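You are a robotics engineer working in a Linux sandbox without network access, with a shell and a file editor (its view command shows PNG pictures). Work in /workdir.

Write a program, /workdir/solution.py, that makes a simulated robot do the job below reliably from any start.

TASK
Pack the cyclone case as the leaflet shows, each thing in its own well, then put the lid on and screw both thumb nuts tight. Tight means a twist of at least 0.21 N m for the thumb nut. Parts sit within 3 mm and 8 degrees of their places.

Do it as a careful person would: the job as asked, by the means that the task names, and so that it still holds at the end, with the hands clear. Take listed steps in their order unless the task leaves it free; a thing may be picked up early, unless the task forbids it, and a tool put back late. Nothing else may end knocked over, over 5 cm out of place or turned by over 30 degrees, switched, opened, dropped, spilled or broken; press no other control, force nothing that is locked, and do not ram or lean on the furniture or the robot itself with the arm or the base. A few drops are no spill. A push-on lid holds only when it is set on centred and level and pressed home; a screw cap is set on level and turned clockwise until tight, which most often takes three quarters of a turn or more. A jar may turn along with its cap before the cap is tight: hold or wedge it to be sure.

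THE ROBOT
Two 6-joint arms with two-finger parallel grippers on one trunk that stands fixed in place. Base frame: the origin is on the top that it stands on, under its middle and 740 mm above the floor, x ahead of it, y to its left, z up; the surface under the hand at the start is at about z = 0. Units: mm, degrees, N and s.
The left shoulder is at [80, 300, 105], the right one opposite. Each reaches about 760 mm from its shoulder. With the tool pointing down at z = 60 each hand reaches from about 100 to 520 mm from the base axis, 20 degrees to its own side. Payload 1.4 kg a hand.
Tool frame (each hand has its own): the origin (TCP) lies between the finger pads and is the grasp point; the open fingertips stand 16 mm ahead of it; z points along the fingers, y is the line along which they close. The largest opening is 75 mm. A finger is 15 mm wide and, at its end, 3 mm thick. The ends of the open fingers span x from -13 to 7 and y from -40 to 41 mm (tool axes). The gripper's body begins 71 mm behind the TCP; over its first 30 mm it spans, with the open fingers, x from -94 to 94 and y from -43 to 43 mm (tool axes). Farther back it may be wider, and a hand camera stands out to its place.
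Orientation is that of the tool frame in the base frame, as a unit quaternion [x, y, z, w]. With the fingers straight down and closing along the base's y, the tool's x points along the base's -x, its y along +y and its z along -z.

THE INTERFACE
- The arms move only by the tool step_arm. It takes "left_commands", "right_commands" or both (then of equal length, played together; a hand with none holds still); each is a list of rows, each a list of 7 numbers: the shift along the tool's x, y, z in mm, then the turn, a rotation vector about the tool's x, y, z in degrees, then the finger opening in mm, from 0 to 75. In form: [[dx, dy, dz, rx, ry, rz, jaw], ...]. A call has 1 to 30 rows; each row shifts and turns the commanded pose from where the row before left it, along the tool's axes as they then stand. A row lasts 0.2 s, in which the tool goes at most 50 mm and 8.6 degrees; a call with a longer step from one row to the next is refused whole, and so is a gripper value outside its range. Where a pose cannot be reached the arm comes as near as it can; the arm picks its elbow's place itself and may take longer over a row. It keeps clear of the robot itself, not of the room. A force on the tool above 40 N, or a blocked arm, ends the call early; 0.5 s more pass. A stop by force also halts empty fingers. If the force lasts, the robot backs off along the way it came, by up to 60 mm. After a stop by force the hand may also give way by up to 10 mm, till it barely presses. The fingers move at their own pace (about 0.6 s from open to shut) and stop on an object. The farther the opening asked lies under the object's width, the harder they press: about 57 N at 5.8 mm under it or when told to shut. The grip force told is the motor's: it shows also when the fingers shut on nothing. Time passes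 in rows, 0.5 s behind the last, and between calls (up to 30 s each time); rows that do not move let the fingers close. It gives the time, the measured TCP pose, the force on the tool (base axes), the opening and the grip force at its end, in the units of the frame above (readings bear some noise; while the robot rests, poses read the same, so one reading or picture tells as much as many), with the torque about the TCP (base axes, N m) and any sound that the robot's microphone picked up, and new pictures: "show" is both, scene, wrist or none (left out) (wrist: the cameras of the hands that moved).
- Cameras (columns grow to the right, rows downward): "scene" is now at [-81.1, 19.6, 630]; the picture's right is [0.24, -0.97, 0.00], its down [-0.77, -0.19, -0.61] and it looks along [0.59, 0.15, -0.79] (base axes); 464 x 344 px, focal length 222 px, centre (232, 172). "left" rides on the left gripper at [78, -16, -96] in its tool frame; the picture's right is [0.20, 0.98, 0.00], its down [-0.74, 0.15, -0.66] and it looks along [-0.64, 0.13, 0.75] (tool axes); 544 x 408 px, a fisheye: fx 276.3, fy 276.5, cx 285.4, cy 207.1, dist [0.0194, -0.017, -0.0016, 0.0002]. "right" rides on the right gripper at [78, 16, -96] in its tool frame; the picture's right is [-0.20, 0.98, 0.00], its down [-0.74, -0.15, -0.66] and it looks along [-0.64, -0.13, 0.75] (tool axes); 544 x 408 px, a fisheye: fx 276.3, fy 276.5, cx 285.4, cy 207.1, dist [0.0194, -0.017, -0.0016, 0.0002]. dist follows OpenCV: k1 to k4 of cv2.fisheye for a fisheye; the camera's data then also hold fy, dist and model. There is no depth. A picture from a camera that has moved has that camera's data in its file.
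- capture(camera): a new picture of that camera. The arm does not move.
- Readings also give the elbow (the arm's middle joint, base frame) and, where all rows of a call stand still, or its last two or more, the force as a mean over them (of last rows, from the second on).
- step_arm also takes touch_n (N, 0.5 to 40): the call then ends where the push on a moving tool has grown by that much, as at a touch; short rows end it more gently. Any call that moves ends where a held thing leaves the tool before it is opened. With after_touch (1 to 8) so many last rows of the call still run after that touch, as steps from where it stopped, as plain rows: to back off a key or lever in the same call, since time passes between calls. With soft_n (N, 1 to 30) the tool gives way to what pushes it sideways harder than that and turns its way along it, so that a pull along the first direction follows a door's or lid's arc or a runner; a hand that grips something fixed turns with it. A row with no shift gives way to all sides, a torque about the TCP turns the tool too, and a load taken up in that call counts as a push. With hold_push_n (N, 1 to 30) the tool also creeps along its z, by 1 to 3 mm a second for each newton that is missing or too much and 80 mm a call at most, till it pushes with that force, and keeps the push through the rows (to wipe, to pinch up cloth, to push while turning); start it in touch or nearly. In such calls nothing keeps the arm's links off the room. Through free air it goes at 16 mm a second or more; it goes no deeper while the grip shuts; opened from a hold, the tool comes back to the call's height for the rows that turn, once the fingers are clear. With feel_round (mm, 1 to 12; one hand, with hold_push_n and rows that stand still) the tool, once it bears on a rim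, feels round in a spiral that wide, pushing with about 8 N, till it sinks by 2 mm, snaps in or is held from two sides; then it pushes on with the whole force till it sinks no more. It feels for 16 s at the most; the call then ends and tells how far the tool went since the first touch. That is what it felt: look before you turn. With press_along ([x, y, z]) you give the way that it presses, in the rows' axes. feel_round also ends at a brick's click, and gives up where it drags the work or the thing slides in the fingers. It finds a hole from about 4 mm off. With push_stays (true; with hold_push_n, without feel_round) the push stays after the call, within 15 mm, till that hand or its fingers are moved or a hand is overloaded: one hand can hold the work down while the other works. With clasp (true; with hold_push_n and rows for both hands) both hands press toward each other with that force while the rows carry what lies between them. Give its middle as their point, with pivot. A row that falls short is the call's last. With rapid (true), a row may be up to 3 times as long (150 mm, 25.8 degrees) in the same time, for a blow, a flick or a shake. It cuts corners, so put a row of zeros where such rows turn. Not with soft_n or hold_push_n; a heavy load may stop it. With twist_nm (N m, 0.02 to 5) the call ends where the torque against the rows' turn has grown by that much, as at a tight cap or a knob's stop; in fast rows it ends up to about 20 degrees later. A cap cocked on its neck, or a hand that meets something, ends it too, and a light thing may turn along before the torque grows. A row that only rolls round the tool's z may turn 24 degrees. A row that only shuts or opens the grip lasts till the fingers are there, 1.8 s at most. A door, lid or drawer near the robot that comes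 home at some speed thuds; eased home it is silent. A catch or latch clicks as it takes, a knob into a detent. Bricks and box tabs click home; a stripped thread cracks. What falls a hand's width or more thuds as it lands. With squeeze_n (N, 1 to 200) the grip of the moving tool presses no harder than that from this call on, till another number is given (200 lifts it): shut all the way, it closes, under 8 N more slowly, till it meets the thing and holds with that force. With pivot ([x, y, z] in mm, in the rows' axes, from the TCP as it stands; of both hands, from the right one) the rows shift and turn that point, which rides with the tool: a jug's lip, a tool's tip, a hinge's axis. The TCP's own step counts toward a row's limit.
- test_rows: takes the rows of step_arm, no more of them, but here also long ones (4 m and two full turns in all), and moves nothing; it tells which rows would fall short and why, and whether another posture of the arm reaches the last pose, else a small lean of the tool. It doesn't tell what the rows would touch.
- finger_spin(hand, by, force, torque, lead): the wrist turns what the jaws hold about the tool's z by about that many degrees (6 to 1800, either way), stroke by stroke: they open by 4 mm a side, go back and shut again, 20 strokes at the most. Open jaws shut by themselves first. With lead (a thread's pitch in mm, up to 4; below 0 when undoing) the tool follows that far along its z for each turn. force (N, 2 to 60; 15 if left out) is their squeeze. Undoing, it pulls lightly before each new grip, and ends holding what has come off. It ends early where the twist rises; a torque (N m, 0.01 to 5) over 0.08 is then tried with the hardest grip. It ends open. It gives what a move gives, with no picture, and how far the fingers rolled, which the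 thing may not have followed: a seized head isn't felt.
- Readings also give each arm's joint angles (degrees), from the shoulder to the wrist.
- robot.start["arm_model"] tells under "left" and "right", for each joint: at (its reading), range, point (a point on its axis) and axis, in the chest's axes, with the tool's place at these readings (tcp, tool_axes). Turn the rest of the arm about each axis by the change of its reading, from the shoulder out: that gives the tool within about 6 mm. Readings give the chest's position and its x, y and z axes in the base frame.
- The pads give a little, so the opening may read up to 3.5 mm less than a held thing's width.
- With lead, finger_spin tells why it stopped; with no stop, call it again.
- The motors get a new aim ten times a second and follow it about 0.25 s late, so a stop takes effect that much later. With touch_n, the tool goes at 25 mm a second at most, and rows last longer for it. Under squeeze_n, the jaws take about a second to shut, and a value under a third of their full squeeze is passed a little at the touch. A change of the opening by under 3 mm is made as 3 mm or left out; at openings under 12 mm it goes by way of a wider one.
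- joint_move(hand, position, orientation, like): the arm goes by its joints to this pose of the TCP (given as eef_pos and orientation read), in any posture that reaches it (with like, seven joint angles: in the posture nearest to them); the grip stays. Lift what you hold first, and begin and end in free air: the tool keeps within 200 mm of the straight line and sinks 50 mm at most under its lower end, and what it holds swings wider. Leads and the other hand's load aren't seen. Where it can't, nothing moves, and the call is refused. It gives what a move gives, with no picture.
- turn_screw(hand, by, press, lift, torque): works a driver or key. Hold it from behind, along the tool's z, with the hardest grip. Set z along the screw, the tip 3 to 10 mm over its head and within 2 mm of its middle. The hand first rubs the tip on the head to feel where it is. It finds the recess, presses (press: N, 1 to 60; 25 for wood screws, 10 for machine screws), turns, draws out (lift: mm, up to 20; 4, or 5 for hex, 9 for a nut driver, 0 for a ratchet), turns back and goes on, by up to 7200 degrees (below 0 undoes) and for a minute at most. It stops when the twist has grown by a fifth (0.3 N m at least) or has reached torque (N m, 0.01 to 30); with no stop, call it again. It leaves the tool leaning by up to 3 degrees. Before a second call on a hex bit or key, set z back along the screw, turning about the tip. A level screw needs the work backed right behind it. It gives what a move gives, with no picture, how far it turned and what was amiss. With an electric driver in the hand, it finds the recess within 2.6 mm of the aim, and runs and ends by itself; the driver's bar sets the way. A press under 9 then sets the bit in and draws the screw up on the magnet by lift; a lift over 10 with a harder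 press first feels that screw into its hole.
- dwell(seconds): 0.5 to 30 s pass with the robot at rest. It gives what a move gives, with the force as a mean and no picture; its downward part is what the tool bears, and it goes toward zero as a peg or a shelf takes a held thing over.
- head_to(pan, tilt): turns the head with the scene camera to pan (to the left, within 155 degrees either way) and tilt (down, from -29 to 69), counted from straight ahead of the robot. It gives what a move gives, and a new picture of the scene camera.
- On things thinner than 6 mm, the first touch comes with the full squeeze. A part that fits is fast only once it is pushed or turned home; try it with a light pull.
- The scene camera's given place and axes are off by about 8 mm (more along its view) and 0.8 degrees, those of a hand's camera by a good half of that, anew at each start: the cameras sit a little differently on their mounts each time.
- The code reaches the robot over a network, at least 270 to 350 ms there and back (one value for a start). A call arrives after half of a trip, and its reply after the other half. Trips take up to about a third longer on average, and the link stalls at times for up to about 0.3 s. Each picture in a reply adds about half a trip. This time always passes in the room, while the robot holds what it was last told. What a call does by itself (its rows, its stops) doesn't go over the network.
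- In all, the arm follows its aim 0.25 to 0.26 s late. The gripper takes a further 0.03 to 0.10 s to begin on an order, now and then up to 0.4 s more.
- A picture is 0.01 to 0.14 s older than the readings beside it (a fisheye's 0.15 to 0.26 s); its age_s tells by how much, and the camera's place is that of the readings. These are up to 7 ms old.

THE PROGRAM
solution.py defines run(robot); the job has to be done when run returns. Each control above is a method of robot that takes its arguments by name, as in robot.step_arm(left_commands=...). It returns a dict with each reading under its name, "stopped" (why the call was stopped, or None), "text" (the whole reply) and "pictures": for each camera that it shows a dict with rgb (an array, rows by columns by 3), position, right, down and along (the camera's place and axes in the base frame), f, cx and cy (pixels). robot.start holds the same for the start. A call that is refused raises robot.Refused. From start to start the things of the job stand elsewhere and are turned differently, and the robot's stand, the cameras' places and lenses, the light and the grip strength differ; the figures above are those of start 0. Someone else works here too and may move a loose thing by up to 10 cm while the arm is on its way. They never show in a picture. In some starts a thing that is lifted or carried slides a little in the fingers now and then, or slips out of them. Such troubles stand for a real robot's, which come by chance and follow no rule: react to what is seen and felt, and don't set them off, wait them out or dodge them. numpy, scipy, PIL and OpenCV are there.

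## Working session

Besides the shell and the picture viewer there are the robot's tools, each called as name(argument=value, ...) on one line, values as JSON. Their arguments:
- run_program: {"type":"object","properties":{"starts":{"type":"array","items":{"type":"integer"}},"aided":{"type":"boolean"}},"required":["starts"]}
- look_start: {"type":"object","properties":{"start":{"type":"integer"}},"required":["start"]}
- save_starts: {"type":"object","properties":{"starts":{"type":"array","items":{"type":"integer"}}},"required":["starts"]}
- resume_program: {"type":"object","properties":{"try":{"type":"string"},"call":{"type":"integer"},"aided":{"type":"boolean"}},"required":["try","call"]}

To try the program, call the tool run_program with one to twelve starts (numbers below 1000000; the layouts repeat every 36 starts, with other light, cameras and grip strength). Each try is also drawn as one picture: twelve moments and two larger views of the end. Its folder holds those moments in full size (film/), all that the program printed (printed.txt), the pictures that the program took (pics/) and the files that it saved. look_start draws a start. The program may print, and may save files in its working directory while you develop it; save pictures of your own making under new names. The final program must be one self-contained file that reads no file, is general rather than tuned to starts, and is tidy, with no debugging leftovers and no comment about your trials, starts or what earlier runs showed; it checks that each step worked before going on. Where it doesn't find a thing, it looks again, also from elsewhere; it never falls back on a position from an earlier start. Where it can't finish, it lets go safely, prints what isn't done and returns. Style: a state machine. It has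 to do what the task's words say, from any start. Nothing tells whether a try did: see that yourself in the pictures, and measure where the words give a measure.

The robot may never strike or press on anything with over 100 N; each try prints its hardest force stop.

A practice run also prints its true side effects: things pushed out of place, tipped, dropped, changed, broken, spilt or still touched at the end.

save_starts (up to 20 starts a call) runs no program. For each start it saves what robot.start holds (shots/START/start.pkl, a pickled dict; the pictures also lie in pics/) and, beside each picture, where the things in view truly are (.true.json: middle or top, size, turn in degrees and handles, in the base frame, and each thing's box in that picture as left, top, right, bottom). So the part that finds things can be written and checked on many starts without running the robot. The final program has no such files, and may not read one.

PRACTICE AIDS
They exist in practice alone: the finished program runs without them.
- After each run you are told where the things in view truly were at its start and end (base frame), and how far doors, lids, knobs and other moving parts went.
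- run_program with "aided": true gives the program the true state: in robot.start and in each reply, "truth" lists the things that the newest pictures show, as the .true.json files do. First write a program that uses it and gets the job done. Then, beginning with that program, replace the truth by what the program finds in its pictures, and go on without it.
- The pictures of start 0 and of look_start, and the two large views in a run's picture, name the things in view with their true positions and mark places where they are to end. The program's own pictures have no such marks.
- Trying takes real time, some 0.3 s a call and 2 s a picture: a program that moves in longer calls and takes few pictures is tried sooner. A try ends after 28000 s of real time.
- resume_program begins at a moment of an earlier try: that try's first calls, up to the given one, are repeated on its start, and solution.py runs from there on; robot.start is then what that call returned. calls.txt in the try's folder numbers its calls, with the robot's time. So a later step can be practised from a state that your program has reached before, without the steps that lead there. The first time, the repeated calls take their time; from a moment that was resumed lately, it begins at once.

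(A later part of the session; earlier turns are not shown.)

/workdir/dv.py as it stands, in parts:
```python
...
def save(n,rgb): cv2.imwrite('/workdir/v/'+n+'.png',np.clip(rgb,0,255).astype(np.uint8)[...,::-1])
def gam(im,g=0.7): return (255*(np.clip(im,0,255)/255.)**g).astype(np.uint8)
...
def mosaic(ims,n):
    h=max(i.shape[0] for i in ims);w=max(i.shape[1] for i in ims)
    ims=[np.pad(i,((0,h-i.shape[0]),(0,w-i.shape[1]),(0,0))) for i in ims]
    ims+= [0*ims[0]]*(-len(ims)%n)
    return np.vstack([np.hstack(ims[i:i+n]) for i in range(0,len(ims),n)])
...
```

```bash
cd /workdir && cat x2.py spy.py dv.py replay.py train.py col.py fake.py
```

```text
PARK={'left':np.array([70,-20,5,80,0,0.]),'right':np.array([-70,-20,5,80,0,0.])}
class Exp:
    def __init__(s,robot):
        s.rb=Spy(robot);s.w=World(s.rb.start);s.arms={h:Arm(s.rb,s.w,h) for h in HANDS};w=s.w
        for c,p in s.rb.start['pictures'].items(): View(w.lens[c],p)
        for t in s.rb.truth:
            if t['name'] in NAME:
                b=w.add(NAME[t['name']],tpose(t))
                if b.kind=='case': C=tpose(t);w.add('leaflet',C@shift(y=268));s.case=b;s.C=C
        if not w.present('lid'): w.add('lid',C@shift(-373,-100))
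        s.load=None
    def say(s,*a): log('[%d %.0f]'%(s.rb.n,s.rb.last['t'] if s.rb.n else 0),*a)
    def go(s,a,q,body=None):
        load=None if body is None else apply(inv(a.pose())@body.pose(),cloud(body.shape,60))
        p=Room(s.w,a.hand,load=load).route(a.angles(),q,a.jaw)
        if p is None: s.say('no route',a.hand,q);return False
        ok=a.follow(p);s.say('go',a.hand,'err',a.angles()-q,ok,a.reply['stopped'],len(p));return ok
    def use(s,hand):
        o=s.arms[HANDS[hand=='left']]
        if norm(o.angles()-PARK[o.hand])>20: s.go(o,PARK[o.hand])
        return s.arms[hand]
    def survey(s,h):
        a=s.use(h)
        for x,y,d in ((0,0,330),(-60 if h=='left' else 60,-60,260)):
            for dd in (d,d+50,d+100):
                Q=viewpoints(Room(s.w,h),apply(s.C,np.array([[x,y,20.]]))[0],dd,75,a.angles())
                if len(Q): break
            if len(Q) and s.go(a,Q[0]): a.look()
    def true(s,b):
        c=[t for t in s.rb.truth or [] if NAME.get(t['name'])==b.kind]
        return min(c,key=lambda t:norm(np.array(t['centre'])-b.middle())) if c else None
    def cmp(s,tag,b,well=None):
        t=s.true(b)
        if not t: return s.say(tag,'no truth')
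        c=s.true(s.case);C=tpose(c) if c else s.C
        e=apply(inv(s.case.pose()),b.middle()[None])[0];tt=apply(inv(C),np.array([t['centre']]))[0]
        s.say(tag,b.kind,b.status,'est-true',e-tt,'tilt %.1f/%s'%(between(b.pose()[:3,2],Z),t['tilt']),'yaw %.1f/%s'%(heading(b.pose()[:3,0]),t['yaw']),*(('true-well',tt[:2]-well[1:3],t['foot_top_z']) if well else ()),'F',np.array(s.rb.last[s.hand+'_contact_force']),'w',s.rb.last[s.hand+'_width'])
    def off(s,a,goal,tip=EYE):
        T=a.pose()@tip;d=untwist(inv(T)@goal);R=T[:3,:3];return np.r_[R@d[:3],R@d[3:]]
    def servo(s,a,goal,tol=0.7,n=4,tip=EYE,spin=1):
        for i in range(n):
            a.straight(goal,tip=tip,spin=spin);d=s.off(a,goal,tip);s.say('  servo',d,a.reply['stopped'] or '')
            if norm(d[3:5])<tol and abs(d[5])<2*tol and norm(d[:3]*(1,1,spin))<1.5: break
    def grasp(s,a,body,st):
        s.hand=a.hand;a.jaw=st.opening;rel=inv(body.pose())@st.tool;p0=body.pose()
        if not s.go(a,inverse(a.hand,st.standoff)): return False
        a.look();s.cmp('standoff',body)
        def tool():
            T=body.pose()@rel
            return T if KINDS[body.kind].period else shift(*(place(body.pose())-place(p0)))@st.tool
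        s.servo(a,shift(z=min(st.rise,30))@tool(),2,2);a.look();s.cmp('hover',body)
        s.servo(a,tool(),1.5,2)
        a.jaw=0;a.rows(STILL,squeeze_n=30)
        s.say('grip',a.reading('width'),a.reading('finger_force'))
        s.hold(a,body);a.weigh(1.5)
        ok=a.straight(shift(z=st.rise)@a.pose());a.look();s.cmp('lifted',body);s.say('load',a.lag.x[a.load][5],'play',a.lag.x[a.play])
        if not ok or a.reading('width')<5:
            s.say('SLIP',a.reply['stopped']);a.jaw=75;a.rows(STILL);a.weigh(0);a.look();body.lay(tpose(s.true(body)));s.say(s.true(body));return False
        return True
    def hold(s,a,body):
        st=s.w.state;pivot=a.pose()@shift(z=PAD);y=pivot[:3,1];x=unit(np.cross(y,body.pose()[:3,2]));pivot[:3,:3]=np.c_[x,y,np.cross(x,y)];c=apply(inv(body.pose()),place(pivot)[None])[0];flat=KINDS[body.kind].period>0
        c[1]=0
        if not flat: c[0]=0
        body.hand_over(a.tool,pivot);body.status='held';st.blur(body.slot,np.array([3,1.5,5,.7,5,.5])*body.free)
        def f(x):
            T=body.anchor@twist(x)@body.offset
            return np.r_[apply(T,c[None])[0,1],np.degrees(T[1,2]),np.degrees(T[1,0])*flat]
        x=st.x[body.slot];J=np.zeros((3,len(st.x)));J[:,body.slot]=np.array([(f(x+e*.01)-f(x))/.01 for e in np.eye(6)]).T
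        s.say('hold miss',f(x));st.measure(J,-f(x),np.diag([.4,.7,.7]))
    def insert(s,a,body,well):
        w=s.w;goal=lambda:s.case.pose()@shift(*well[1:]);width=np.array([KINDS[body.kind].holds[0][2]])
        st=stations(w,a.hand,body,goal(),(inv(body.pose())@a.pose())[None],width,45,False)[0]
        if not st: s.say('no station');return False
        spin=heading((inv(goal())@st.tool@inv(a.pose())@body.pose())[:3,0])
        at=lambda z,x=0,y=0: goal()@shift(x,y,z)@turn(2,spin)
        sp=1 if KINDS[body.kind].period else .1;tip=lambda: inv(a.pose())@body.pose()
        if not s.go(a,inverse(a.hand,st.standoff),body): return False
        a.look();s.cmp('above',body,well);depth=FOAM-well[3];s.n=getattr(s,'n',0)+1
        s.servo(a,at(depth+8),1.5,3,tip(),sp);a.look();s.cmp('aim',body,well)
        for i in range(5):
            if s.n%2 and i==0 and FEEL:
                s.servo(a,at(depth+4,2.3,-2.3),1,4,tip(),sp)
                a.rows(STILL,hold_push_n=4,feel_round=5,press_along=(-a.pose()[2,:3]).tolist());s.say('FEEL',a.reply['stopped'],a.reply['text'].split('head pan')[1][20:],s.off(a,at(0),tip()))
            else:
                s.servo(a,at(depth+5),1.2,4,tip(),sp)
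                a.straight(at(depth-8),tip=tip(),spin=sp,step=5,free=False)
            d=s.off(a,at(depth),tip());s.say('  down',d,a.reply['stopped'] or '');a.look();s.cmp('in',body,well)
            if d[5]>4 or depth<12 and d[5]>2: break
        else: return False
        a.straight(at(1),tip=tip(),spin=sp,step=10,free=False);s.say('  seat',s.off(a,at(0),tip()))
        a.jaw=st.opening;a.rows(STILL);a.weigh(0)
        body.hand_over(s.case,shift(*body.middle()));body.status='packed';w.state.blur(body.slot,np.array([1,1,1,1,1,5.]))
        a.straight(shift(z=st.rise)@a.pose());a.look();s.cmp('done',body,well)
        return True
def run(robot):
    e=Exp(robot);w=e.w
    try:
        for h in HANDS: e.survey(h)
        for step in STEPS[:NSTEPS]:
            for well in step:
              for k in range(3):
                P=[plan_move(w,b,e.case.pose()@shift(*well[1:]),thorough=False) for b in w.present(well[0]) if b.status=='loose'];P=[p for p in P if p]
                if not P: e.say('NO PLAN',well);break
                p=min(P,key=lambda p:p.cost);e.say('====',well,p.pick.hand,'pitch %.0f'%between(p.pick.tool[:3,2],-Z),p.cost,p.pick.opening)
                a=e.use(p.pick.hand)
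                if e.grasp(a,p.body,p.pick):
                    if not e.insert(a,p.body,well): return
                    break
    except Exception: log(traceback.format_exc())
NSTEPS=6;FEEL=True


# ---- dev only
import pickle, time, traceback
np.set_printoptions(precision=2, suppress=True, linewidth=170)
NAME = {'cyclone case': 'case', 'large battery': 'battery', 'tablet tube': 'tube', 'antiseptic flask': 'flask', 'pocket radio': 'radio', 'pocket torch': 'torch', 'flat sardine tin': 'tin', 'storm candle': 'candle', 'storm matchbox': 'matchbox', 'bandage roll': 'bandage', 'orange lid': 'lid'}
def tpose(t): return shift(t['centre'][0], t['centre'][1], t['foot_top_z'][0]) @ turn(2, t['yaw'])
class Spy:
    def __init__(s, robot):
        s.rb = robot; s.start = robot.start; s.Refused = robot.Refused; s.f = open('calls.pkl', 'wb'); s.n = 0; s.keep('start', {}, robot.start); s.truth = robot.start.get('truth')
    def keep(s, name, k, r):
        r = dict(r); r['pictures'] = {c: {a: b for a, b in p.items() if a != 'rgb'} for c, p in r.get('pictures', {}).items()}
        pickle.dump((name, k, r), s.f); s.f.flush()
    def __getattr__(s, name):
        def call(**k):
            r = getattr(s.rb, name)(**k); s.n += 1; s.keep(name, k, r); s.truth = r.get('truth'); s.last = r
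            return r
        return call
LOG = None
def log(*a):
    global LOG
    LOG = LOG or open('log.txt', 'w'); print(*a, file=LOG, flush=True)
import os
os.environ['OPENBLAS_NUM_THREADS']='1'
import pickle, json, time, glob
from lib import *
import lib
np.set_printoptions(precision=2,suppress=True,linewidth=170)
NAME={'cyclone case':'case','large battery':'battery','tablet tube':'tube','antiseptic flask':'flask','pocket radio':'radio','pocket torch':'torch','flat sardine tin':'tin','storm candle':'candle','storm matchbox':'matchbox','bandage roll':'bandage','orange lid':'lid'}
def tpose(t): return shift(t['centre'][0],t['centre'][1],t['foot_top_z'][0])@turn(2,t['yaw'])
def save(n,rgb): cv2.imwrite('/workdir/v/'+n+'.png',np.clip(rgb,0,255).astype(np.uint8)[...,::-1])
def gam(im,g=0.7): return (255*(np.clip(im,0,255)/255.)**g).astype(np.uint8)
def overlay(w,name,view,s=2,pic=None):
    im=cv2.resize(gam(view.rgb if pic is None else pic),None,fx=s,fy=s,interpolation=cv2.INTER_CUBIC)
    into=inv(w.camera[name].pose())
    for b,local,n,found in w.marks(name,view,2):
        u=view.lens.pixels(apply(into@b.pose(),local))
        for p,f in zip(u,found):
            c=(255,0,0) if not np.isfinite(f[0]) else (0,255,0) if norm(p-f)<0.7 else (255,255,0)
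            cv2.circle(im,tuple(np.int32((p+.5)*s*16-8)),16+4*s,c,-1,cv2.LINE_AA,4)
        if hasattr(b,'kind'): cv2.putText(im,b.kind,tuple(np.int32(u.mean(0)*s)),0,.45,(255,255,255),1,cv2.LINE_AA)
    return im
def mosaic(ims,n):
    h=max(i.shape[0] for i in ims);w=max(i.shape[1] for i in ims)
    ims=[np.pad(i,((0,h-i.shape[0]),(0,w-i.shape[1]),(0,0))) for i in ims]
    ims+= [0*ims[0]]*(-len(ims)%n)
    return np.vstack([np.hstack(ims[i:i+n]) for i in range(0,len(ims),n)])
def startof(run):
    """start dict rebuilt from a run folder"""
    s=dict(pictures={})
    for c in('scene','left','right'):
        j=json.load(open(f'{run}/pics/000_{c}.json'));j['rgb']=cv2.imread(f'{run}/pics/000_{c}.png')[...,::-1];s['pictures'][c]=j
    return s
def lay_truth(w,things,sig=0.3):
    for t in things:
        if t['name'] in NAME and t['tilt']<2:
            b=w.add(NAME[t['name']],tpose(t));b.put(None,shift(*b.middle()),b.pose(),np.array([.02,.02,.3,sig,sig,.02]));b.true=t
            if b.kind=='case':
                l=w.add('leaflet',tpose(t)@shift(y=268))
def logs(run):
    L=[e for e in pickle.load(open(run+'/log.pkl','rb'))]
    th={}
    for e in L:
        for t in e['r'].get('truth',[]): th[t['name'],tuple(np.round(np.array(t['centre'])/8))]=t
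    s=dict(L[0]['r']);s['pictures']=startof(run)['pictures']
    return s,[e['r'] for e in L if e['r']['pictures']],list(th.values())
def calls(run):
    out=[];f=open(run+'/calls.pkl','rb')
    while True:
        try: out.append(pickle.load(f))
        except EOFError: return out
def data(run):
    """start, replies with pictures (rgb loaded), true things"""
    if os.path.exists(run+'/log.pkl'): return logs(run)
    C=calls(run);files=sorted(glob.glob(run+'/pics/*.png'));q={c:[f for f in files if f.endswith(c+'.png')] for c in('left','right','scene')}
    th={};R=[];last={}
    for n,k,r in C:
        for t in r.get('truth') or []: th[t['name'],tuple(np.round(np.array(t['centre'])/8))]=t
        for c,p in r['pictures'].items(): p['rgb']=cv2.imread(q[c].pop(0))[...,::-1]
        last={**last,**r}
        if r['pictures']: R.append(last)
    return R[0],R[1:],list(th.values())
RUNS=['runs/006_start9','runs/008_start111','runs/010_start0']+sorted(glob.glob('runs/011_*'))
from dv import *
import sys
def steps(run):
    C=calls(run);files=sorted(glob.glob(run+'/pics/*.png'));q={c:[f for f in files if f.endswith(c+'.png')] for c in('left','right','scene')}
    for n,k,r in C:
        for c,p in r['pictures'].items(): p['rgb']=cv2.imread(q[c].pop(0))[...,::-1]
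        yield n,k,r
def true_of(r,b):
    c=[t for t in r.get('truth') or [] if NAME.get(t['name'])==b.kind]
    return min(c,key=lambda t:norm(np.array(t['centre'])-b.middle())) if c else None
def replay(run,upto=9999,show=(),verbose=True):
    ims=[];held={}
    for i,(n,k,r) in enumerate(steps(run)):
        if i>upto: break
        if i==0:
            w=World(r)
            for c,p in r['pictures'].items(): View(w.lens[c],p)
            for t in r['truth']:
                if t['name'] in NAME:
                    b=w.add(NAME[t['name']],tpose(t))
                    if b.kind=='case': C=tpose(t);w.add('leaflet',C@shift(y=268));case=b
            if not w.present('lid'): w.add('lid',C@shift(-373,-100))
            continue
        if 'left_width' in r: w.read(r)
        for h in HANDS:
            rows=k.get(h+'_commands')
            if not rows: continue
            if rows[-1][6]==0 and h not in held and r[h+'_width']>5:
                held[h]=min(w.present(),key=lambda b:norm(b.middle()-place(w.tool[h].pose())));w.grasp(h,held[h])
            elif rows[-1][6]>0 and h in held:
                b=held.pop(h);b.hand_over(case,shift(*b.middle()));b.status='packed';w.state.blur(b.slot,np.array([1,1,1,1,1,5.])*b.free)
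        for c,p in r['pictures'].items():
            v=w.observe(c,p);b=held.get(c)
            if b and verbose:
                t=true_of(r,b);e=apply(inv(case.pose()),b.middle()[None])[0];tt=apply(inv(C),np.array([t['centre']]))[0]
                print(i,b.kind,b.status,e-tt,'tilt %.1f/%s'%(between(b.pose()[:3,2],Z),t['tilt']),b.support if hasattr(b,'support') else '',case.support,'cam',w.state.x[w.camera[c].slot].round(1))
            if i in show: ims.append(overlay(w,c,v,2,p['rgb']))
    return w,ims
if __name__=='__main__':
    show=eval(sys.argv[3]) if len(sys.argv)>3 else ()
    w,ims=replay(sys.argv[1],int(sys.argv[2]),show)
    if ims: save('o',mosaic(ims,2))
"""Track the logged pictures from true poses; store poses for colour and size fitting."""
from dv import *
World.review=lambda *a:None
out=[]
for run in RUNS:
    s,R,th=data(run)
    w=World(s);lay_truth(w,th)
    for c in s['pictures']: View(w.lens[c],s['pictures'][c])
    if '008' in run: R=R[3:]+R[:3]
    for rep in range(2):
      for i,r in enumerate(R):
        w.read(r)
        for c,p in r['pictures'].items():
            v=w.observe(c,p,[k for k in('lid','nut') if len(w.present(k))<KINDS[k].count] if c!='scene' else ())
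            if rep: out.append(dict(run=run,name=c,pic=p,white=w.lens[c].white,cam=w.camera[c].pose(),reply={k:x for k,x in r.items() if k!='pictures'},x=w.state.x.copy(),
                bodies=[(b.kind,b.pose(),getattr(b,'true',None)) for b in w.present()],parts=[T for _,T in w.scenery(c)[1]]))
    print(run,[(b.kind,place(b.pose()).round(),b.evidence.round()) for b in w.present('lid','nut') if b.evidence],{c:l.white.round() for c,l in w.lens.items()})
pickle.dump(out,open('track.pkl','wb'))
from dv import *
D=pickle.load(open('track.pkl','rb'))
S={}
def rebuild(d):
    s=dict(d['reply']);s['pictures']={d['name']:d['pic']};w=World(s);w.lens[d['name']].white=d['white']
    w.state.x[:len(w.state.x)]=d['x'][:len(w.state.x)]
    c=w.camera[d['name']]
    if d['name']=='scene': c.put(None,d['cam'],d['cam'],HEAD_ERROR)
    for k,T,t in d['bodies']: w.add(k,T).true=t
    return w
if __name__=='__main__':
  for d in D:
    if d['name']=='scene': continue
    w=rebuild(d);L=w.lens[d['name']];v=View(L,d['pic'])
    bodies,layers=w.render(d['name']);depth,paint=front(layers);own=layers[0].argmin(0)
    code=(own*32+paint).reshape(L.rows,L.columns).astype(np.uint16)
    ok=(cv2.morphologyEx(code,cv2.MORPH_GRADIENT,np.array([[0,1,0],[1,1,1],[0,1,0]],np.uint8))==0).ravel()&L.inside(L.cells,6)&(depth<600)
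    col=np.log(v.rgb.reshape(-1,3)[L.index(L.cells)[0]]/L.white+.08)
    C=w.present('case')[0].pose();P=apply(inv(C)@d['cam'],L.grid*np.minimum(depth,1e4)[:,None])
    for o in np.unique(own):
        kind=getattr(bodies[o],'kind','finger') if o<len(bodies) else 'ground' if o==len(layers[0])-1 else None
        if kind is None: continue
        m=ok&(own==o)
        if kind=='ground': m&=(abs(P[:,0])<400)&(abs(P[:,1])<200)
        for p in np.unique(paint[m]):
            if p<UNKNOWN: S.setdefault((list(PAINT)[p],kind),[]).append(RANDOM.permutation(col[m&(paint==p)])[:80])
  def fit(c):
    mu=np.median(c,0);cov=np.full((3,3),.05)+np.eye(3)*.01;e=.2
    for _ in range(30):
        x=c-mu;p=(1-e)*np.exp(-.5*np.sum(x@np.linalg.inv(cov)*x,1))/np.sqrt(np.linalg.det(cov)*(2*np.pi)**3);r=p/(p+e*.47)
        mu=r@c/r.sum();x=c-mu;cov=(x.T*r)@x/r.sum()+1e-4*np.eye(3);e=max(1-r.mean(),.02)
    return mu,cov,e
  B=np.array([[1,1,1],[1,-1,0],[0,-1,1.]]);B[0]/=3
  out={}
  for p in PAINT:
    ks=[k for k in S if k[0]==p]
    for k in ks:
        c=np.vstack(S[k]);mu,cov,e=fit(c);print('%-8s %-9s %5d'%(*k,len(c)),B@mu,np.sqrt(np.diag(B@cov@B.T)),'%.2f'%e)
    if ks: out[p]=fit(np.vstack([RANDOM.permutation(np.vstack(S[k]))[:1500] for k in ks]))
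  pickle.dump(S,open('colours.pkl','wb'))
  with open('src/b_colours.py','w') as f:
    f.write('# ---------------------------------------------------------------- colours\n# A colour is log(rgb / rgb of the table + 0.08).  Each paint has a mean, the lower triangle of the\n# root of its covariance, and a share of stray pixels such as print and glints.\n\nTABLE_RGB = (110, 125, 115)\nCOLOURS = {\n')
    for p,(mu,cov,e) in out.items():
        cov=cov*1.3+np.eye(3)*.015**2+np.full((3,3),.1**2)
        l=np.linalg.cholesky(cov)[np.tril_indices(3)]
        e={'table':1.0,'print':.6}.get(p,min(max(e,.03),.3))
        f.write('    "%s": ((%s), (%s), %.2f),\n'%(p,', '.join('%.2f'%x for x in mu),', '.join('%.3f'%x for x in l),e))
    f.write('}\n\n\n')
"""A kinematic stand-in for the robot, to shake out errors before a real try."""
from dv import *
import sys,importlib.util
class Fake:
    class Refused(Exception): pass
    def __init__(s,n):
        s.start=pickle.load(open(f'/workdir/shots/{n}/start.pkl','rb'));s.start['truth']=json.load(open(f'/workdir/shots/{n}/pics/000_scene.true.json'))['things']
        s.T={h:tool_of(s.start,h) for h in HANDS};s.r=dict(s.start);s.t=0
    def out(s):
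        for h in HANDS:
            q=inverse(h,s.T[h]);k=1 if h=='right' else -1
            s.r[h+'_eef_pos']=place(s.T[h]).tolist();s.r[h+'_orientation']=Rotation.from_matrix(s.T[h][:3,:3]).as_quat().tolist()
            s.r[h+'_joint angles']=[k*q[0],q[1],0,q[2]+90,q[3],90-k*q[4],k*q[5]]
        s.r.update(stopped=None,text='',t=s.t);return dict(s.r)
    def step_arm(s,**k):
        for h in HANDS:
            for r in k.get(h+'_commands',[]):
                assert norm(r[:3])<=50 and norm(r[3:6])<=8.6,r
                s.T[h]=s.T[h]@twist([*r[3:6],*r[:3]]);s.r[h+'_width']=r[6];s.t+=.2
        s.t+=.9;return s.out()
    def capture(s,camera): return s.out()
if __name__=='__main__':
    sp=importlib.util.spec_from_file_location('sol','/workdir/solution.py');m=importlib.util.module_from_spec(sp);sp.loader.exec_module(m)
    os.makedirs('/tmp/f',exist_ok=True);os.chdir('/tmp/f')
    for n in sys.argv[1:]:
        f=Fake(n);t=time.time();m.run(f);print(n,'sim',f.t,'cpu',time.time()-t)
```

View /workdir/start0/pics/000_scene.png

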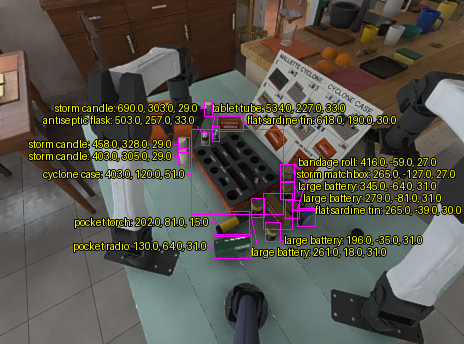

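```bash
cd /workdir && ls runs && ls runs/015_start2/pics | head -100 | tr '\n' ' ' && cat runs/015_start2/log.txt | cut -c1-200 | head -120
```

```text
004_start2
005_start3
006_start9
007_start3
007_start39
007_start75
008_start111
010_start0
011_start11
011_start15
011_start20
011_start30
011_start4
011_start6
012_start2
013_start2
013_start5
014_start2
015_start2
000_left.json 000_left.png 000_right.json 000_right.png 000_scene.json 000_scene.png 004_left.json 004_left.png 006_left.json 006_left.png 011_right.json 011_right.png 013_right.json 013_right.png 017_left.json 017_left.png 020_left.json 020_left.png 025_left.json 025_left.png 028_left.json 028_left.png 031_left.json 031_left.png 039_left.json 039_left.png 044_left.json 044_left.png 047_left.json 047_left.png 050_left.json 050_left.png 056_left.json 056_left.png 061_left.json 061_left.png 065_left.json 065_left.png 072_left.json 072_left.png 077_left.json 077_left.png 080_left.json 080_left.png 083_left.json 083_left.png 088_left.json 088_left.png 090_left.json 090_left.png 092_left.json 092_left.png 100_left.json 100_left.png 104_left.json 104_left.png 109_right.json 109_right.png 113_right.json 113_right.png 118_right.json 118_right.png 121_right.json 121_right.png 125_right.json 125_right.png 132_right.json 132_right.png 139_right.json 139_right.png 146_right.json 146_right.png 153_right.json 153_right.png 159_right.json 159_right.png 164_right.json 164_right.png 166_right.json 166_right.png 169_right.json 169_right.png 175_right.json 175_right.png 177_right.json 177_right.png 181_right.json 181_right.png 189_right.json 189_right.png 195_right.json 195_right.png 201_right.json 201_right.png 208_right.json 208_right.png 214_right.json 214_right.png [1 3] go right err [ 0.07 -0.53  0.56 -0.14 -0.52 -0.13]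 True None 17
[2 7] go left err [ 0.11  0.06  0.03 -0.24  0.23  0.45] True None 12
[4 10] go left err [ 0.29  0.5  -0.37  0.72 -0.36  0.31] True None 5
[6 15] go left err [ 1.01 -1.09  1.1  -0.14 -0.    0.85] True None 22
[7 20] go right err [-0.16 -0.43  1.22 -0.18  0.26  0.04] True None 38
[9 24] go right err [ 0.32 -0.13 -0.07 -0.63 -0.11  0.5 ] True None 5
[10 25] ==== ('battery', -112.0, 71.0, 12.0) left pitch 10 7.931889004152399 55
[11 32] go right err [ 0.75 -0.16 -0.47  0.4  -0.39  0.57] True None 39
[12 36] go left err [-0.29  0.23 -0.16  0.1  -0.21 -0.33] True None 24
[13 37] standoff battery loose est-true [-0.65 -0.52 -2.45] tilt 0.0/0 yaw 160.0/160.0 F [0.4 1.2 1. ] w 55.0
[14 39]   servo [ 0.14 -0.31  0.01  0.48 -0.33  0.07] 
[15 40] hover battery loose est-true [-0.73 -0.55 -2.38] tilt 0.1/0 yaw 160.0/160.0 F [ 1.5 -1.3  1.1] w 55.0
[16 42]   servo [-0.17  0.05 -0.08 -0.29  0.8   0.48] 
[17 44] grip 32.2 30.9
[17 44] hold miss [ 0.48  0.24 -0.  ]
[19 47] lifted battery held est-true [-0.28  0.37 -1.24] tilt 0.1/0 yaw 160.2/160.0 F [ 0.7 -0.7 -2.5] w 32.2
[19 47] load 1.3181504118170675 play [0.16 0.56 0.47 0.26 0.49 0.39]
[20 52] go left err [-0.21 -0.24 -0.3   0.12 -0.25 -0.35] True None 16
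[21 53] above battery held est-true [-0.56 -0.02 -2.44] tilt 0.3/0 yaw 44.6/44.0 true-well [ 22.2  -37.77] [73.0, 134.0] F [-4.2  2.6 -3.2] w 32.2
[22 55]   servo [ 0.02 -0.06  3.71  2.31 -2.24 -1.33] 
[23 56]   servo [-0.08 -0.05  3.8   0.57  0.1   0.84] 
[24 57] aim battery held est-true [-1.84  0.72  0.24] tilt 1.7/0 yaw 40.8/41.0 true-well [ 0.28 -1.7 ] [46.0, 108.0] F [-4.9  3.5 -2.8] w 32.2
[25 59]   servo [-0.27  0.02  0.18 -2.27 -0.87  0.46] 
[26 60]   servo [ 0.01  0.29 -0.08 -2.85 -0.22  1.39] 
[27 61]   servo [ 0.03  0.31 -0.08 -2.58 -0.41  1.07] 
[28 62]   servo [ 0.13  0.24  0.19 -2.06 -0.42  0.36] 
[29 82] FEEL None  [-1.74  4.24 -0.61 -2.56  0.41 -2.86]
[29 82]   down [-1.74  4.24 -0.61 -2.54  0.41 24.64] 
[30 83] in battery held est-true [-2.6   0.5   2.33] tilt 0.8/4 yaw 44.8/45.0 true-well [ 1.69 -0.29] [11.0, 75.0] F [ 4.4 -0.6  6.7] w 32.3
[31 84]   seat [-0.18  0.92 -0.08 -1.37 -0.48 -4.63]
[34 88] done battery packed est-true [ 13.26   2.76 -13.85] tilt 1.5/0 yaw 43.4/44.0 true-well [-0.43  0.42] [12.0, 73.0] F [-1.6  1.5 -1.6] w 41.2
[34 88] ==== ('battery', -68.0, 71.0, 12.0) left pitch 20 8.464377965915762 55
[35 96] go left err [-0.17  0.4  -0.63  1.04 -0.85  0.03] True None 27
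[36 98] standoff battery loose est-true [ 0.73 -0.13 -2.65] tilt 0.0/0 yaw -14.0/-14.0 F [-0.5  1.2  0. ] w 55.3
[37 99]   servo [ 1.34  0.33  0.32 -0.54  5.31 -8.32] 
[38 100]   servo [0.25 0.03 0.07 0.95 1.67 0.21] 
[39 101] hover battery loose est-true [ 0.77 -0.09 -2.66] tilt 0.0/0 yaw -14.0/-14.0 F [ 1.2 -1.   0.5] w 55.3
[40 103]   servo [ 0.33 -0.21  0.17  2.05  1.84 -2.53] 
[41 104]   servo [ 0.33 -0.08  0.1   1.15  1.76 -2.63] 
[42 106] grip 32.2 30.3
[42 106] hold miss [ 0.47 -0.07 -0.  ]
[44 109] lifted battery held est-true [ 0.86 -0.81 -1.95] tilt 0.3/0 yaw -14.0/-14.0 F [-1.1  1.9 -2. ] w 32.2
[44 109] load 0.11256857538560541 play [0.22 0.65 0.53 0.29 0.5  0.42]
[46 118] go left err [ 0.06 -0.59  1.99  0.33 -0.68 -0.08] True None 31
[47 119] above battery held est-true [-2.11  0.49  8.07] tilt 2.4/2 yaw 164.4/164.0 true-well [  6.48 -10.9 ] [75.0, 137.0] F [-0.8 -0.9  0.4] w 32.2
[48 120]   servo [ 0.77 -0.15 -3.43 -0.58  2.19 -2.05] 
[49 121]   servo [ 0.54 -0.06 -3.22 -1.35  1.47 -1.25] 
[50 122]   servo [ 0.42 -0.03 -3.18 -1.38  0.97 -0.94] 
[51 124] aim battery held est-true [-1.53 -0.36  4.45] tilt 1.5/1 yaw 167.8/168.0 true-well [-0.59  0.42] [36.0, 97.0] F [ 2.7 -1.9 -0.4] w 32.2
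[52 125]   servo [-0.56 -0.4  -4.27 -0.24 -0.7   6.76] 
[53 126]   servo [-0.6  -0.29 -3.52 -0.38 -0.61  3.67] 
[54 127]   servo [-0.45 -0.28 -3.58 -0.39 -0.58  3.06] 
[55 128]   servo [-0.45 -0.27 -3.5  -0.19 -0.19  3.06] 
[56 130]   down [-0.29 -0.05 -4.71 -0.22 -0.28  5.16] 
[57 131] in battery held est-true [-1.61 -0.14  5.39] tilt 4.1/1 yaw 169.2/169.0 true-well [0.82 0.42] [28.0, 89.0] F [-0.2  0.   0.4] w 32.2
[58 132]   seat [-1.39  0.6  -8.6  -0.38 -1.37 -8.48]
[61 136] done battery packed est-true [-2.17  2.6   7.81] tilt 2.0/0 yaw 173.1/170.0 true-well [ 0.12 -0.29] [12.0, 73.0] F [-2.7  1.4 -1.6] w 41.2
[61 136] ==== ('battery', -24.0, 71.0, 12.0) left pitch 20 9.051993459723178 55
[62 140] go left err [-0.23 -0.1   0.34 -0.01 -0.36 -0.21] True None 6
[63 141] standoff battery loose est-true [-0.55  0.37 -2.36] tilt 0.0/0 yaw -28.0/-28.0 F [-4.4  4.4 -0.6] w 55.3
[64 142]   servo [-0.12 -0.04  0.14 -1.26  2.01  0.68] 
[65 143]   servo [ 0.02 -0.1  -0.17  0.59  0.59  0.79] 
[66 144] hover battery loose est-true [-0.45  0.46 -2.4 ] tilt 0.0/0 yaw -28.0/-28.0 F [ 3.8 -5.1  0.9] w 55.3
[67 146]   servo [ 0.12  0.09 -0.28 -1.03 -0.88 -2.53] 
[68 148] grip 32.2 30.8
[68 148] hold miss [0.55 0.07 0.  ]
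[70 151] lifted battery held est-true [-2.51  4.28  0.06] tilt 3.6/0 yaw -28.3/-28.0 F [-2.   3.  -1.6] w 32.2
[70 151] load 0.9288753020094709 play [0.2  0.78 0.44 0.26 0.53 0.4 ]
[71 153] go left err [-0.16 -0.08 -0.09  0.09 -0.54  0.  ] True None 5
[72 154] above battery held est-true [ 3.72  0.42 -0.6 ] tilt 15.7/3 yaw -26.0/-25.0 true-well [ 9.15 -5.24] [79.0, 141.0] F [ 2.6 -4.1  0.3] w 32.2
[73 156]   servo [ 0.24 -0.42 -4.9   1.05  0.74  2.47] 
[74 157] aim battery held est-true [10.45 -1.14 -5.58] tilt 7.6/17 yaw -18.6/-22.0 true-well [-4.28 -1.7 ] [39.0, 110.0] F [-0.9 -0.1 -0.6] w 32.2
[75 159]   servo [ 0.56 -0.8  -9.22  2.04  3.06 -0.01] 
[76 160]   servo [ 0.44 -0.79 -8.94  1.93  3.01  1.95] 
[77 161]   servo [ 0.25 -0.52 -8.76  1.91  2.87  2.12] 
[78 162]   servo [ 0.27 -0.51 -8.6   2.06  2.41  1.98] 
[79 181] FEEL None  [ -2.2    7.19  -9.87  -2.21   3.62 -22.31]
[79 181]   down [-2.2   7.19 -9.87 -2.15  3.62  5.19] 
[80 182] in battery held est-true [ 5.67  0.9  -5.63] tilt 7.3/20 yaw -16.4/-22.0 true-well [-2.87  2.54] [34.0, 107.0] F [-2.   4.6  4.1] w 32.2
[81 184]   seat [ -2.92   5.35  -8.07  -5.15   0.31 -23.1 ]
[84 189] done battery packed est-true [-24.52   1.85 -14.08] tilt 0.3/103 yaw -17.0/-60.0 true-well [30.36  1.83] [27.0, 85.0] F [-0.7 -1.2 -1.7] w 41.1
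[84 189] ==== ('battery', 20.0, 71.0, 12.0) right pitch 20 8.348555670819065 55
[86 198] go left err [-1.32  0.33  0.48  0.47  2.24 -0.91] True None 38
[87 200] go right err [ 0.74  0.09 -0.77  0.49  0.25  0.81] True None 14
[88 201] standoff battery loose est-true [-0.06  1.41 -2.68] tilt 0.0/0 yaw 99.0/99.0 F [1.6 0.  0.7] w 55.0
[89 203]   servo [-0.02 -0.74  0.15  2.78 -0.6   2.43] 
[90 204]   servo [-0.   -0.06 -0.07 -0.22 -0.91  0.68] 
[91 205] hover battery loose est-true [-0.06  1.43 -2.68] tilt 0.0/0 yaw 99.0/99.0 F [ 1.   0.2 -1.1] w 55.0
[92 207]   servo [ 0.12 -0.52 -0.06  3.58 -0.83  0.81] 
[93 208]   servo [ 0.07 -0.42  0.08  1.9  -0.51  0.72] 
[94 210] grip 32.5 30.4
[94 210] hold miss [ 0.91 -0.32  0.  ]
[96 213] lifted battery held est-true [ 0.72  1.64 -1.76] tilt 0.5/0 yaw 99.0/99.0 F [-0.1  0.1 -2.7] w 32.5
[96 213] load 0.5722748131793327 play [0.21 0.54 0.58 0.37 0.39 0.35]
[97 218] go right err [-0.13  0.08 -0.26  0.24 -0.01 -0.01] True None 19
[98 219] above battery held est-true [ 0.31  0.5  -1.53] tilt 0.9/2 yaw -145.9/-146.0 true-well [-0.91  0.42] [84.0, 146.0] F [-3.9 -4.5 -4.8] w 32.5
[99 220]   servo [ -1.3    1.81   0.91  -2.6    0.01 -22.36] 
[100 222]   servo [ -1.34   1.85   0.82  -2.72   0.27 -21.75] 
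[101 223]   servo [ -1.27   1.82   0.6   -2.2   -0.39 -20.94] 
[102 224] aim battery held est-true [ 2.56 -0.2  -1.25] tilt 3.4/4 yaw -146.0/-146.0 true-well [-3.03 -0.29] [70.0, 134.0] F [-3.1 -3.4 11.8] w 32.5
[103 226]   servo [ -2.6    2.43  -0.07  -3.52  -4.31 -27.33] 
[104 227]   servo [ -2.87   2.94  -0.05  -6.63  -6.51 -27.05] 
[105 228]   servo [ -2.71   2.69   0.12  -7.92  -5.63 -26.71] 
[106 230]   servo [ -3.15   3.28  -0.09  -8.81  -9.23 -26.02] 
[107 232]   down [ -8.22   9.3    0.4  -41.69 -35.07 -23.12] 
[108 233] in battery held est-true [ 1.51  0.13 -0.19] tilt 15.0/23 yaw -151.3/-146.0 true-well [-50.41   1.83] [64.0, 133.0] F [ 1.3  0.  15.2] w 32.3
[109 236]   servo [ -7.72   6.35   8.84 -32.13 -26.04 -27.1 ] 
[110 238]   servo [ -6.89   6.77   4.78 -23.88 -20.96 -34.75] stopped in row 3 (right hand): the arm was blocked; the commanded pose is now the measured one
[111 240]   servo [ -4.84   5.21   2.89 -21.21 -18.03 -30.3 ] stopped in row 5 (right hand): the arm was blocked; the commanded pose is now the measured one
[112 242]   servo [ -5.28   5.85   2.24 -21.68 -18.49 -31.13] stopped in row 4 (right hand): the arm was blocked; the commanded pose is now the measured one
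[113 246]   down [ -6.99   7.88   1.91 -28.04 -23.3  -36.32] stopped in row 12 (right hand): the arm was blocked; the commanded pose is now the measured one
[114 247] in battery held est-true [-1.46  0.88 -3.15] tilt 4.2/3 yaw -149.1/-137.0 true-well [-28.49   1.12] [71.0, 135.0] F [-0.2  0.4  0.3] w 32.2
[115 250]   servo [ -4.67   3.52   2.78  -9.44 -10.91 -29.47] stopped in row 5 (right hand): the arm was blocked; the commanded pose is now the measured one
[116 252]   servo [ -4.9    4.5    2.09 -13.92 -14.09 -29.57] stopped in row 4 (right hand): the arm was blocked; the commanded pose is now the measured one
[117 254]   servo [ -4.59   4.4    1.73 -12.39 -14.07 -27.73] stopped in row 4 (right hand): the arm was blocked; the commanded pose is now the measured one
[118 256]   servo [ -4.33   4.45   1.32 -12.61 -14.41 -28.29] stopped in row 4 (right hand): the arm was blocked; the commanded pose is now the measured one
[119 260]   down [ -6.38   6.48   1.13 -17.21 -18.58 -33.96] stopped in row 11 (right hand): the arm was blocked; the commanded pose is now the measured one
[120 261] in battery held est-true [21.07 -4.79 -2.1 ] tilt 8.3/6 yaw -146.6/-130.0 true-well [-18.59  -3.12] [71.0, 136.0] F [ 0.2 -0.4 -0.3] w 32.1
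[121 264]   servo [ -5.32   3.1   15.27 -12.46 -18.02 -28.99] stopped in row 4 (right hand): the arm was blocked; the commanded pose is now the measured one
[122 266]   servo [ -5.73   3.67   9.36 -10.11 -19.32 -27.57] stopped in row 4 (right hand): the arm was blocked; the commanded pose is now the measured one
```

```bash
cd /workdir && python -c "
from dv import *
fs=['017_left','020_left','025_left','028_left','047_left','050_left']
save('o',mosaic([cv2.imread(f'runs/015_start2/pics/{f}.png')[...,::-1] for f in fs],3))"
```

```text
(no output)
```

View /workdir/v/o.png

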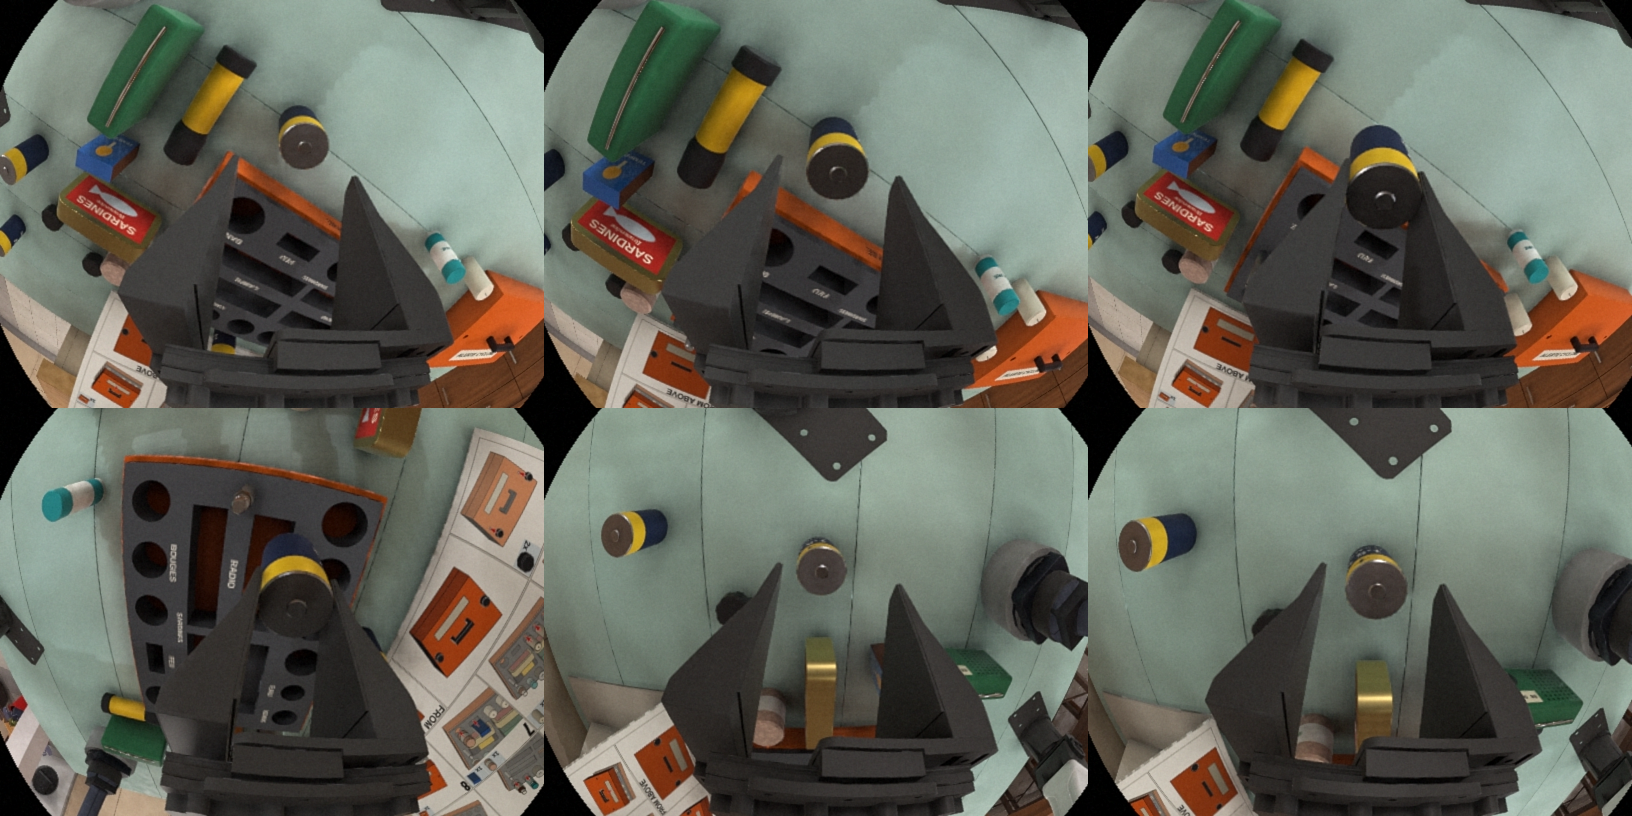

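```bash
cd /workdir && python -c "
from dv import *
def c(f,x,y,r=45):
    im=cv2.imread(f'runs/015_start2/pics/{f}.png')[...,::-1];im=np.pad(im,((r,r),(r,r),(0,0)))
    return cv2.resize(gam(im[y:y+2*r,x:x+2*r],.55),(400,400),interpolation=cv2.INTER_CUBIC)
save('o',mosaic([c('017_left',70,240,55),c('047_left',188,200),c('028_left',241,90,30),c('025_left',480,340,60)],4))
fs=['004_left','006_left','011_right','013_right','031_left','039_left']
save('p',mosaic([cv2.imread(f'runs/015_start2/pics/{f}.png')[...,::-1] for f in fs],3))"
```

```text
(no output)
```

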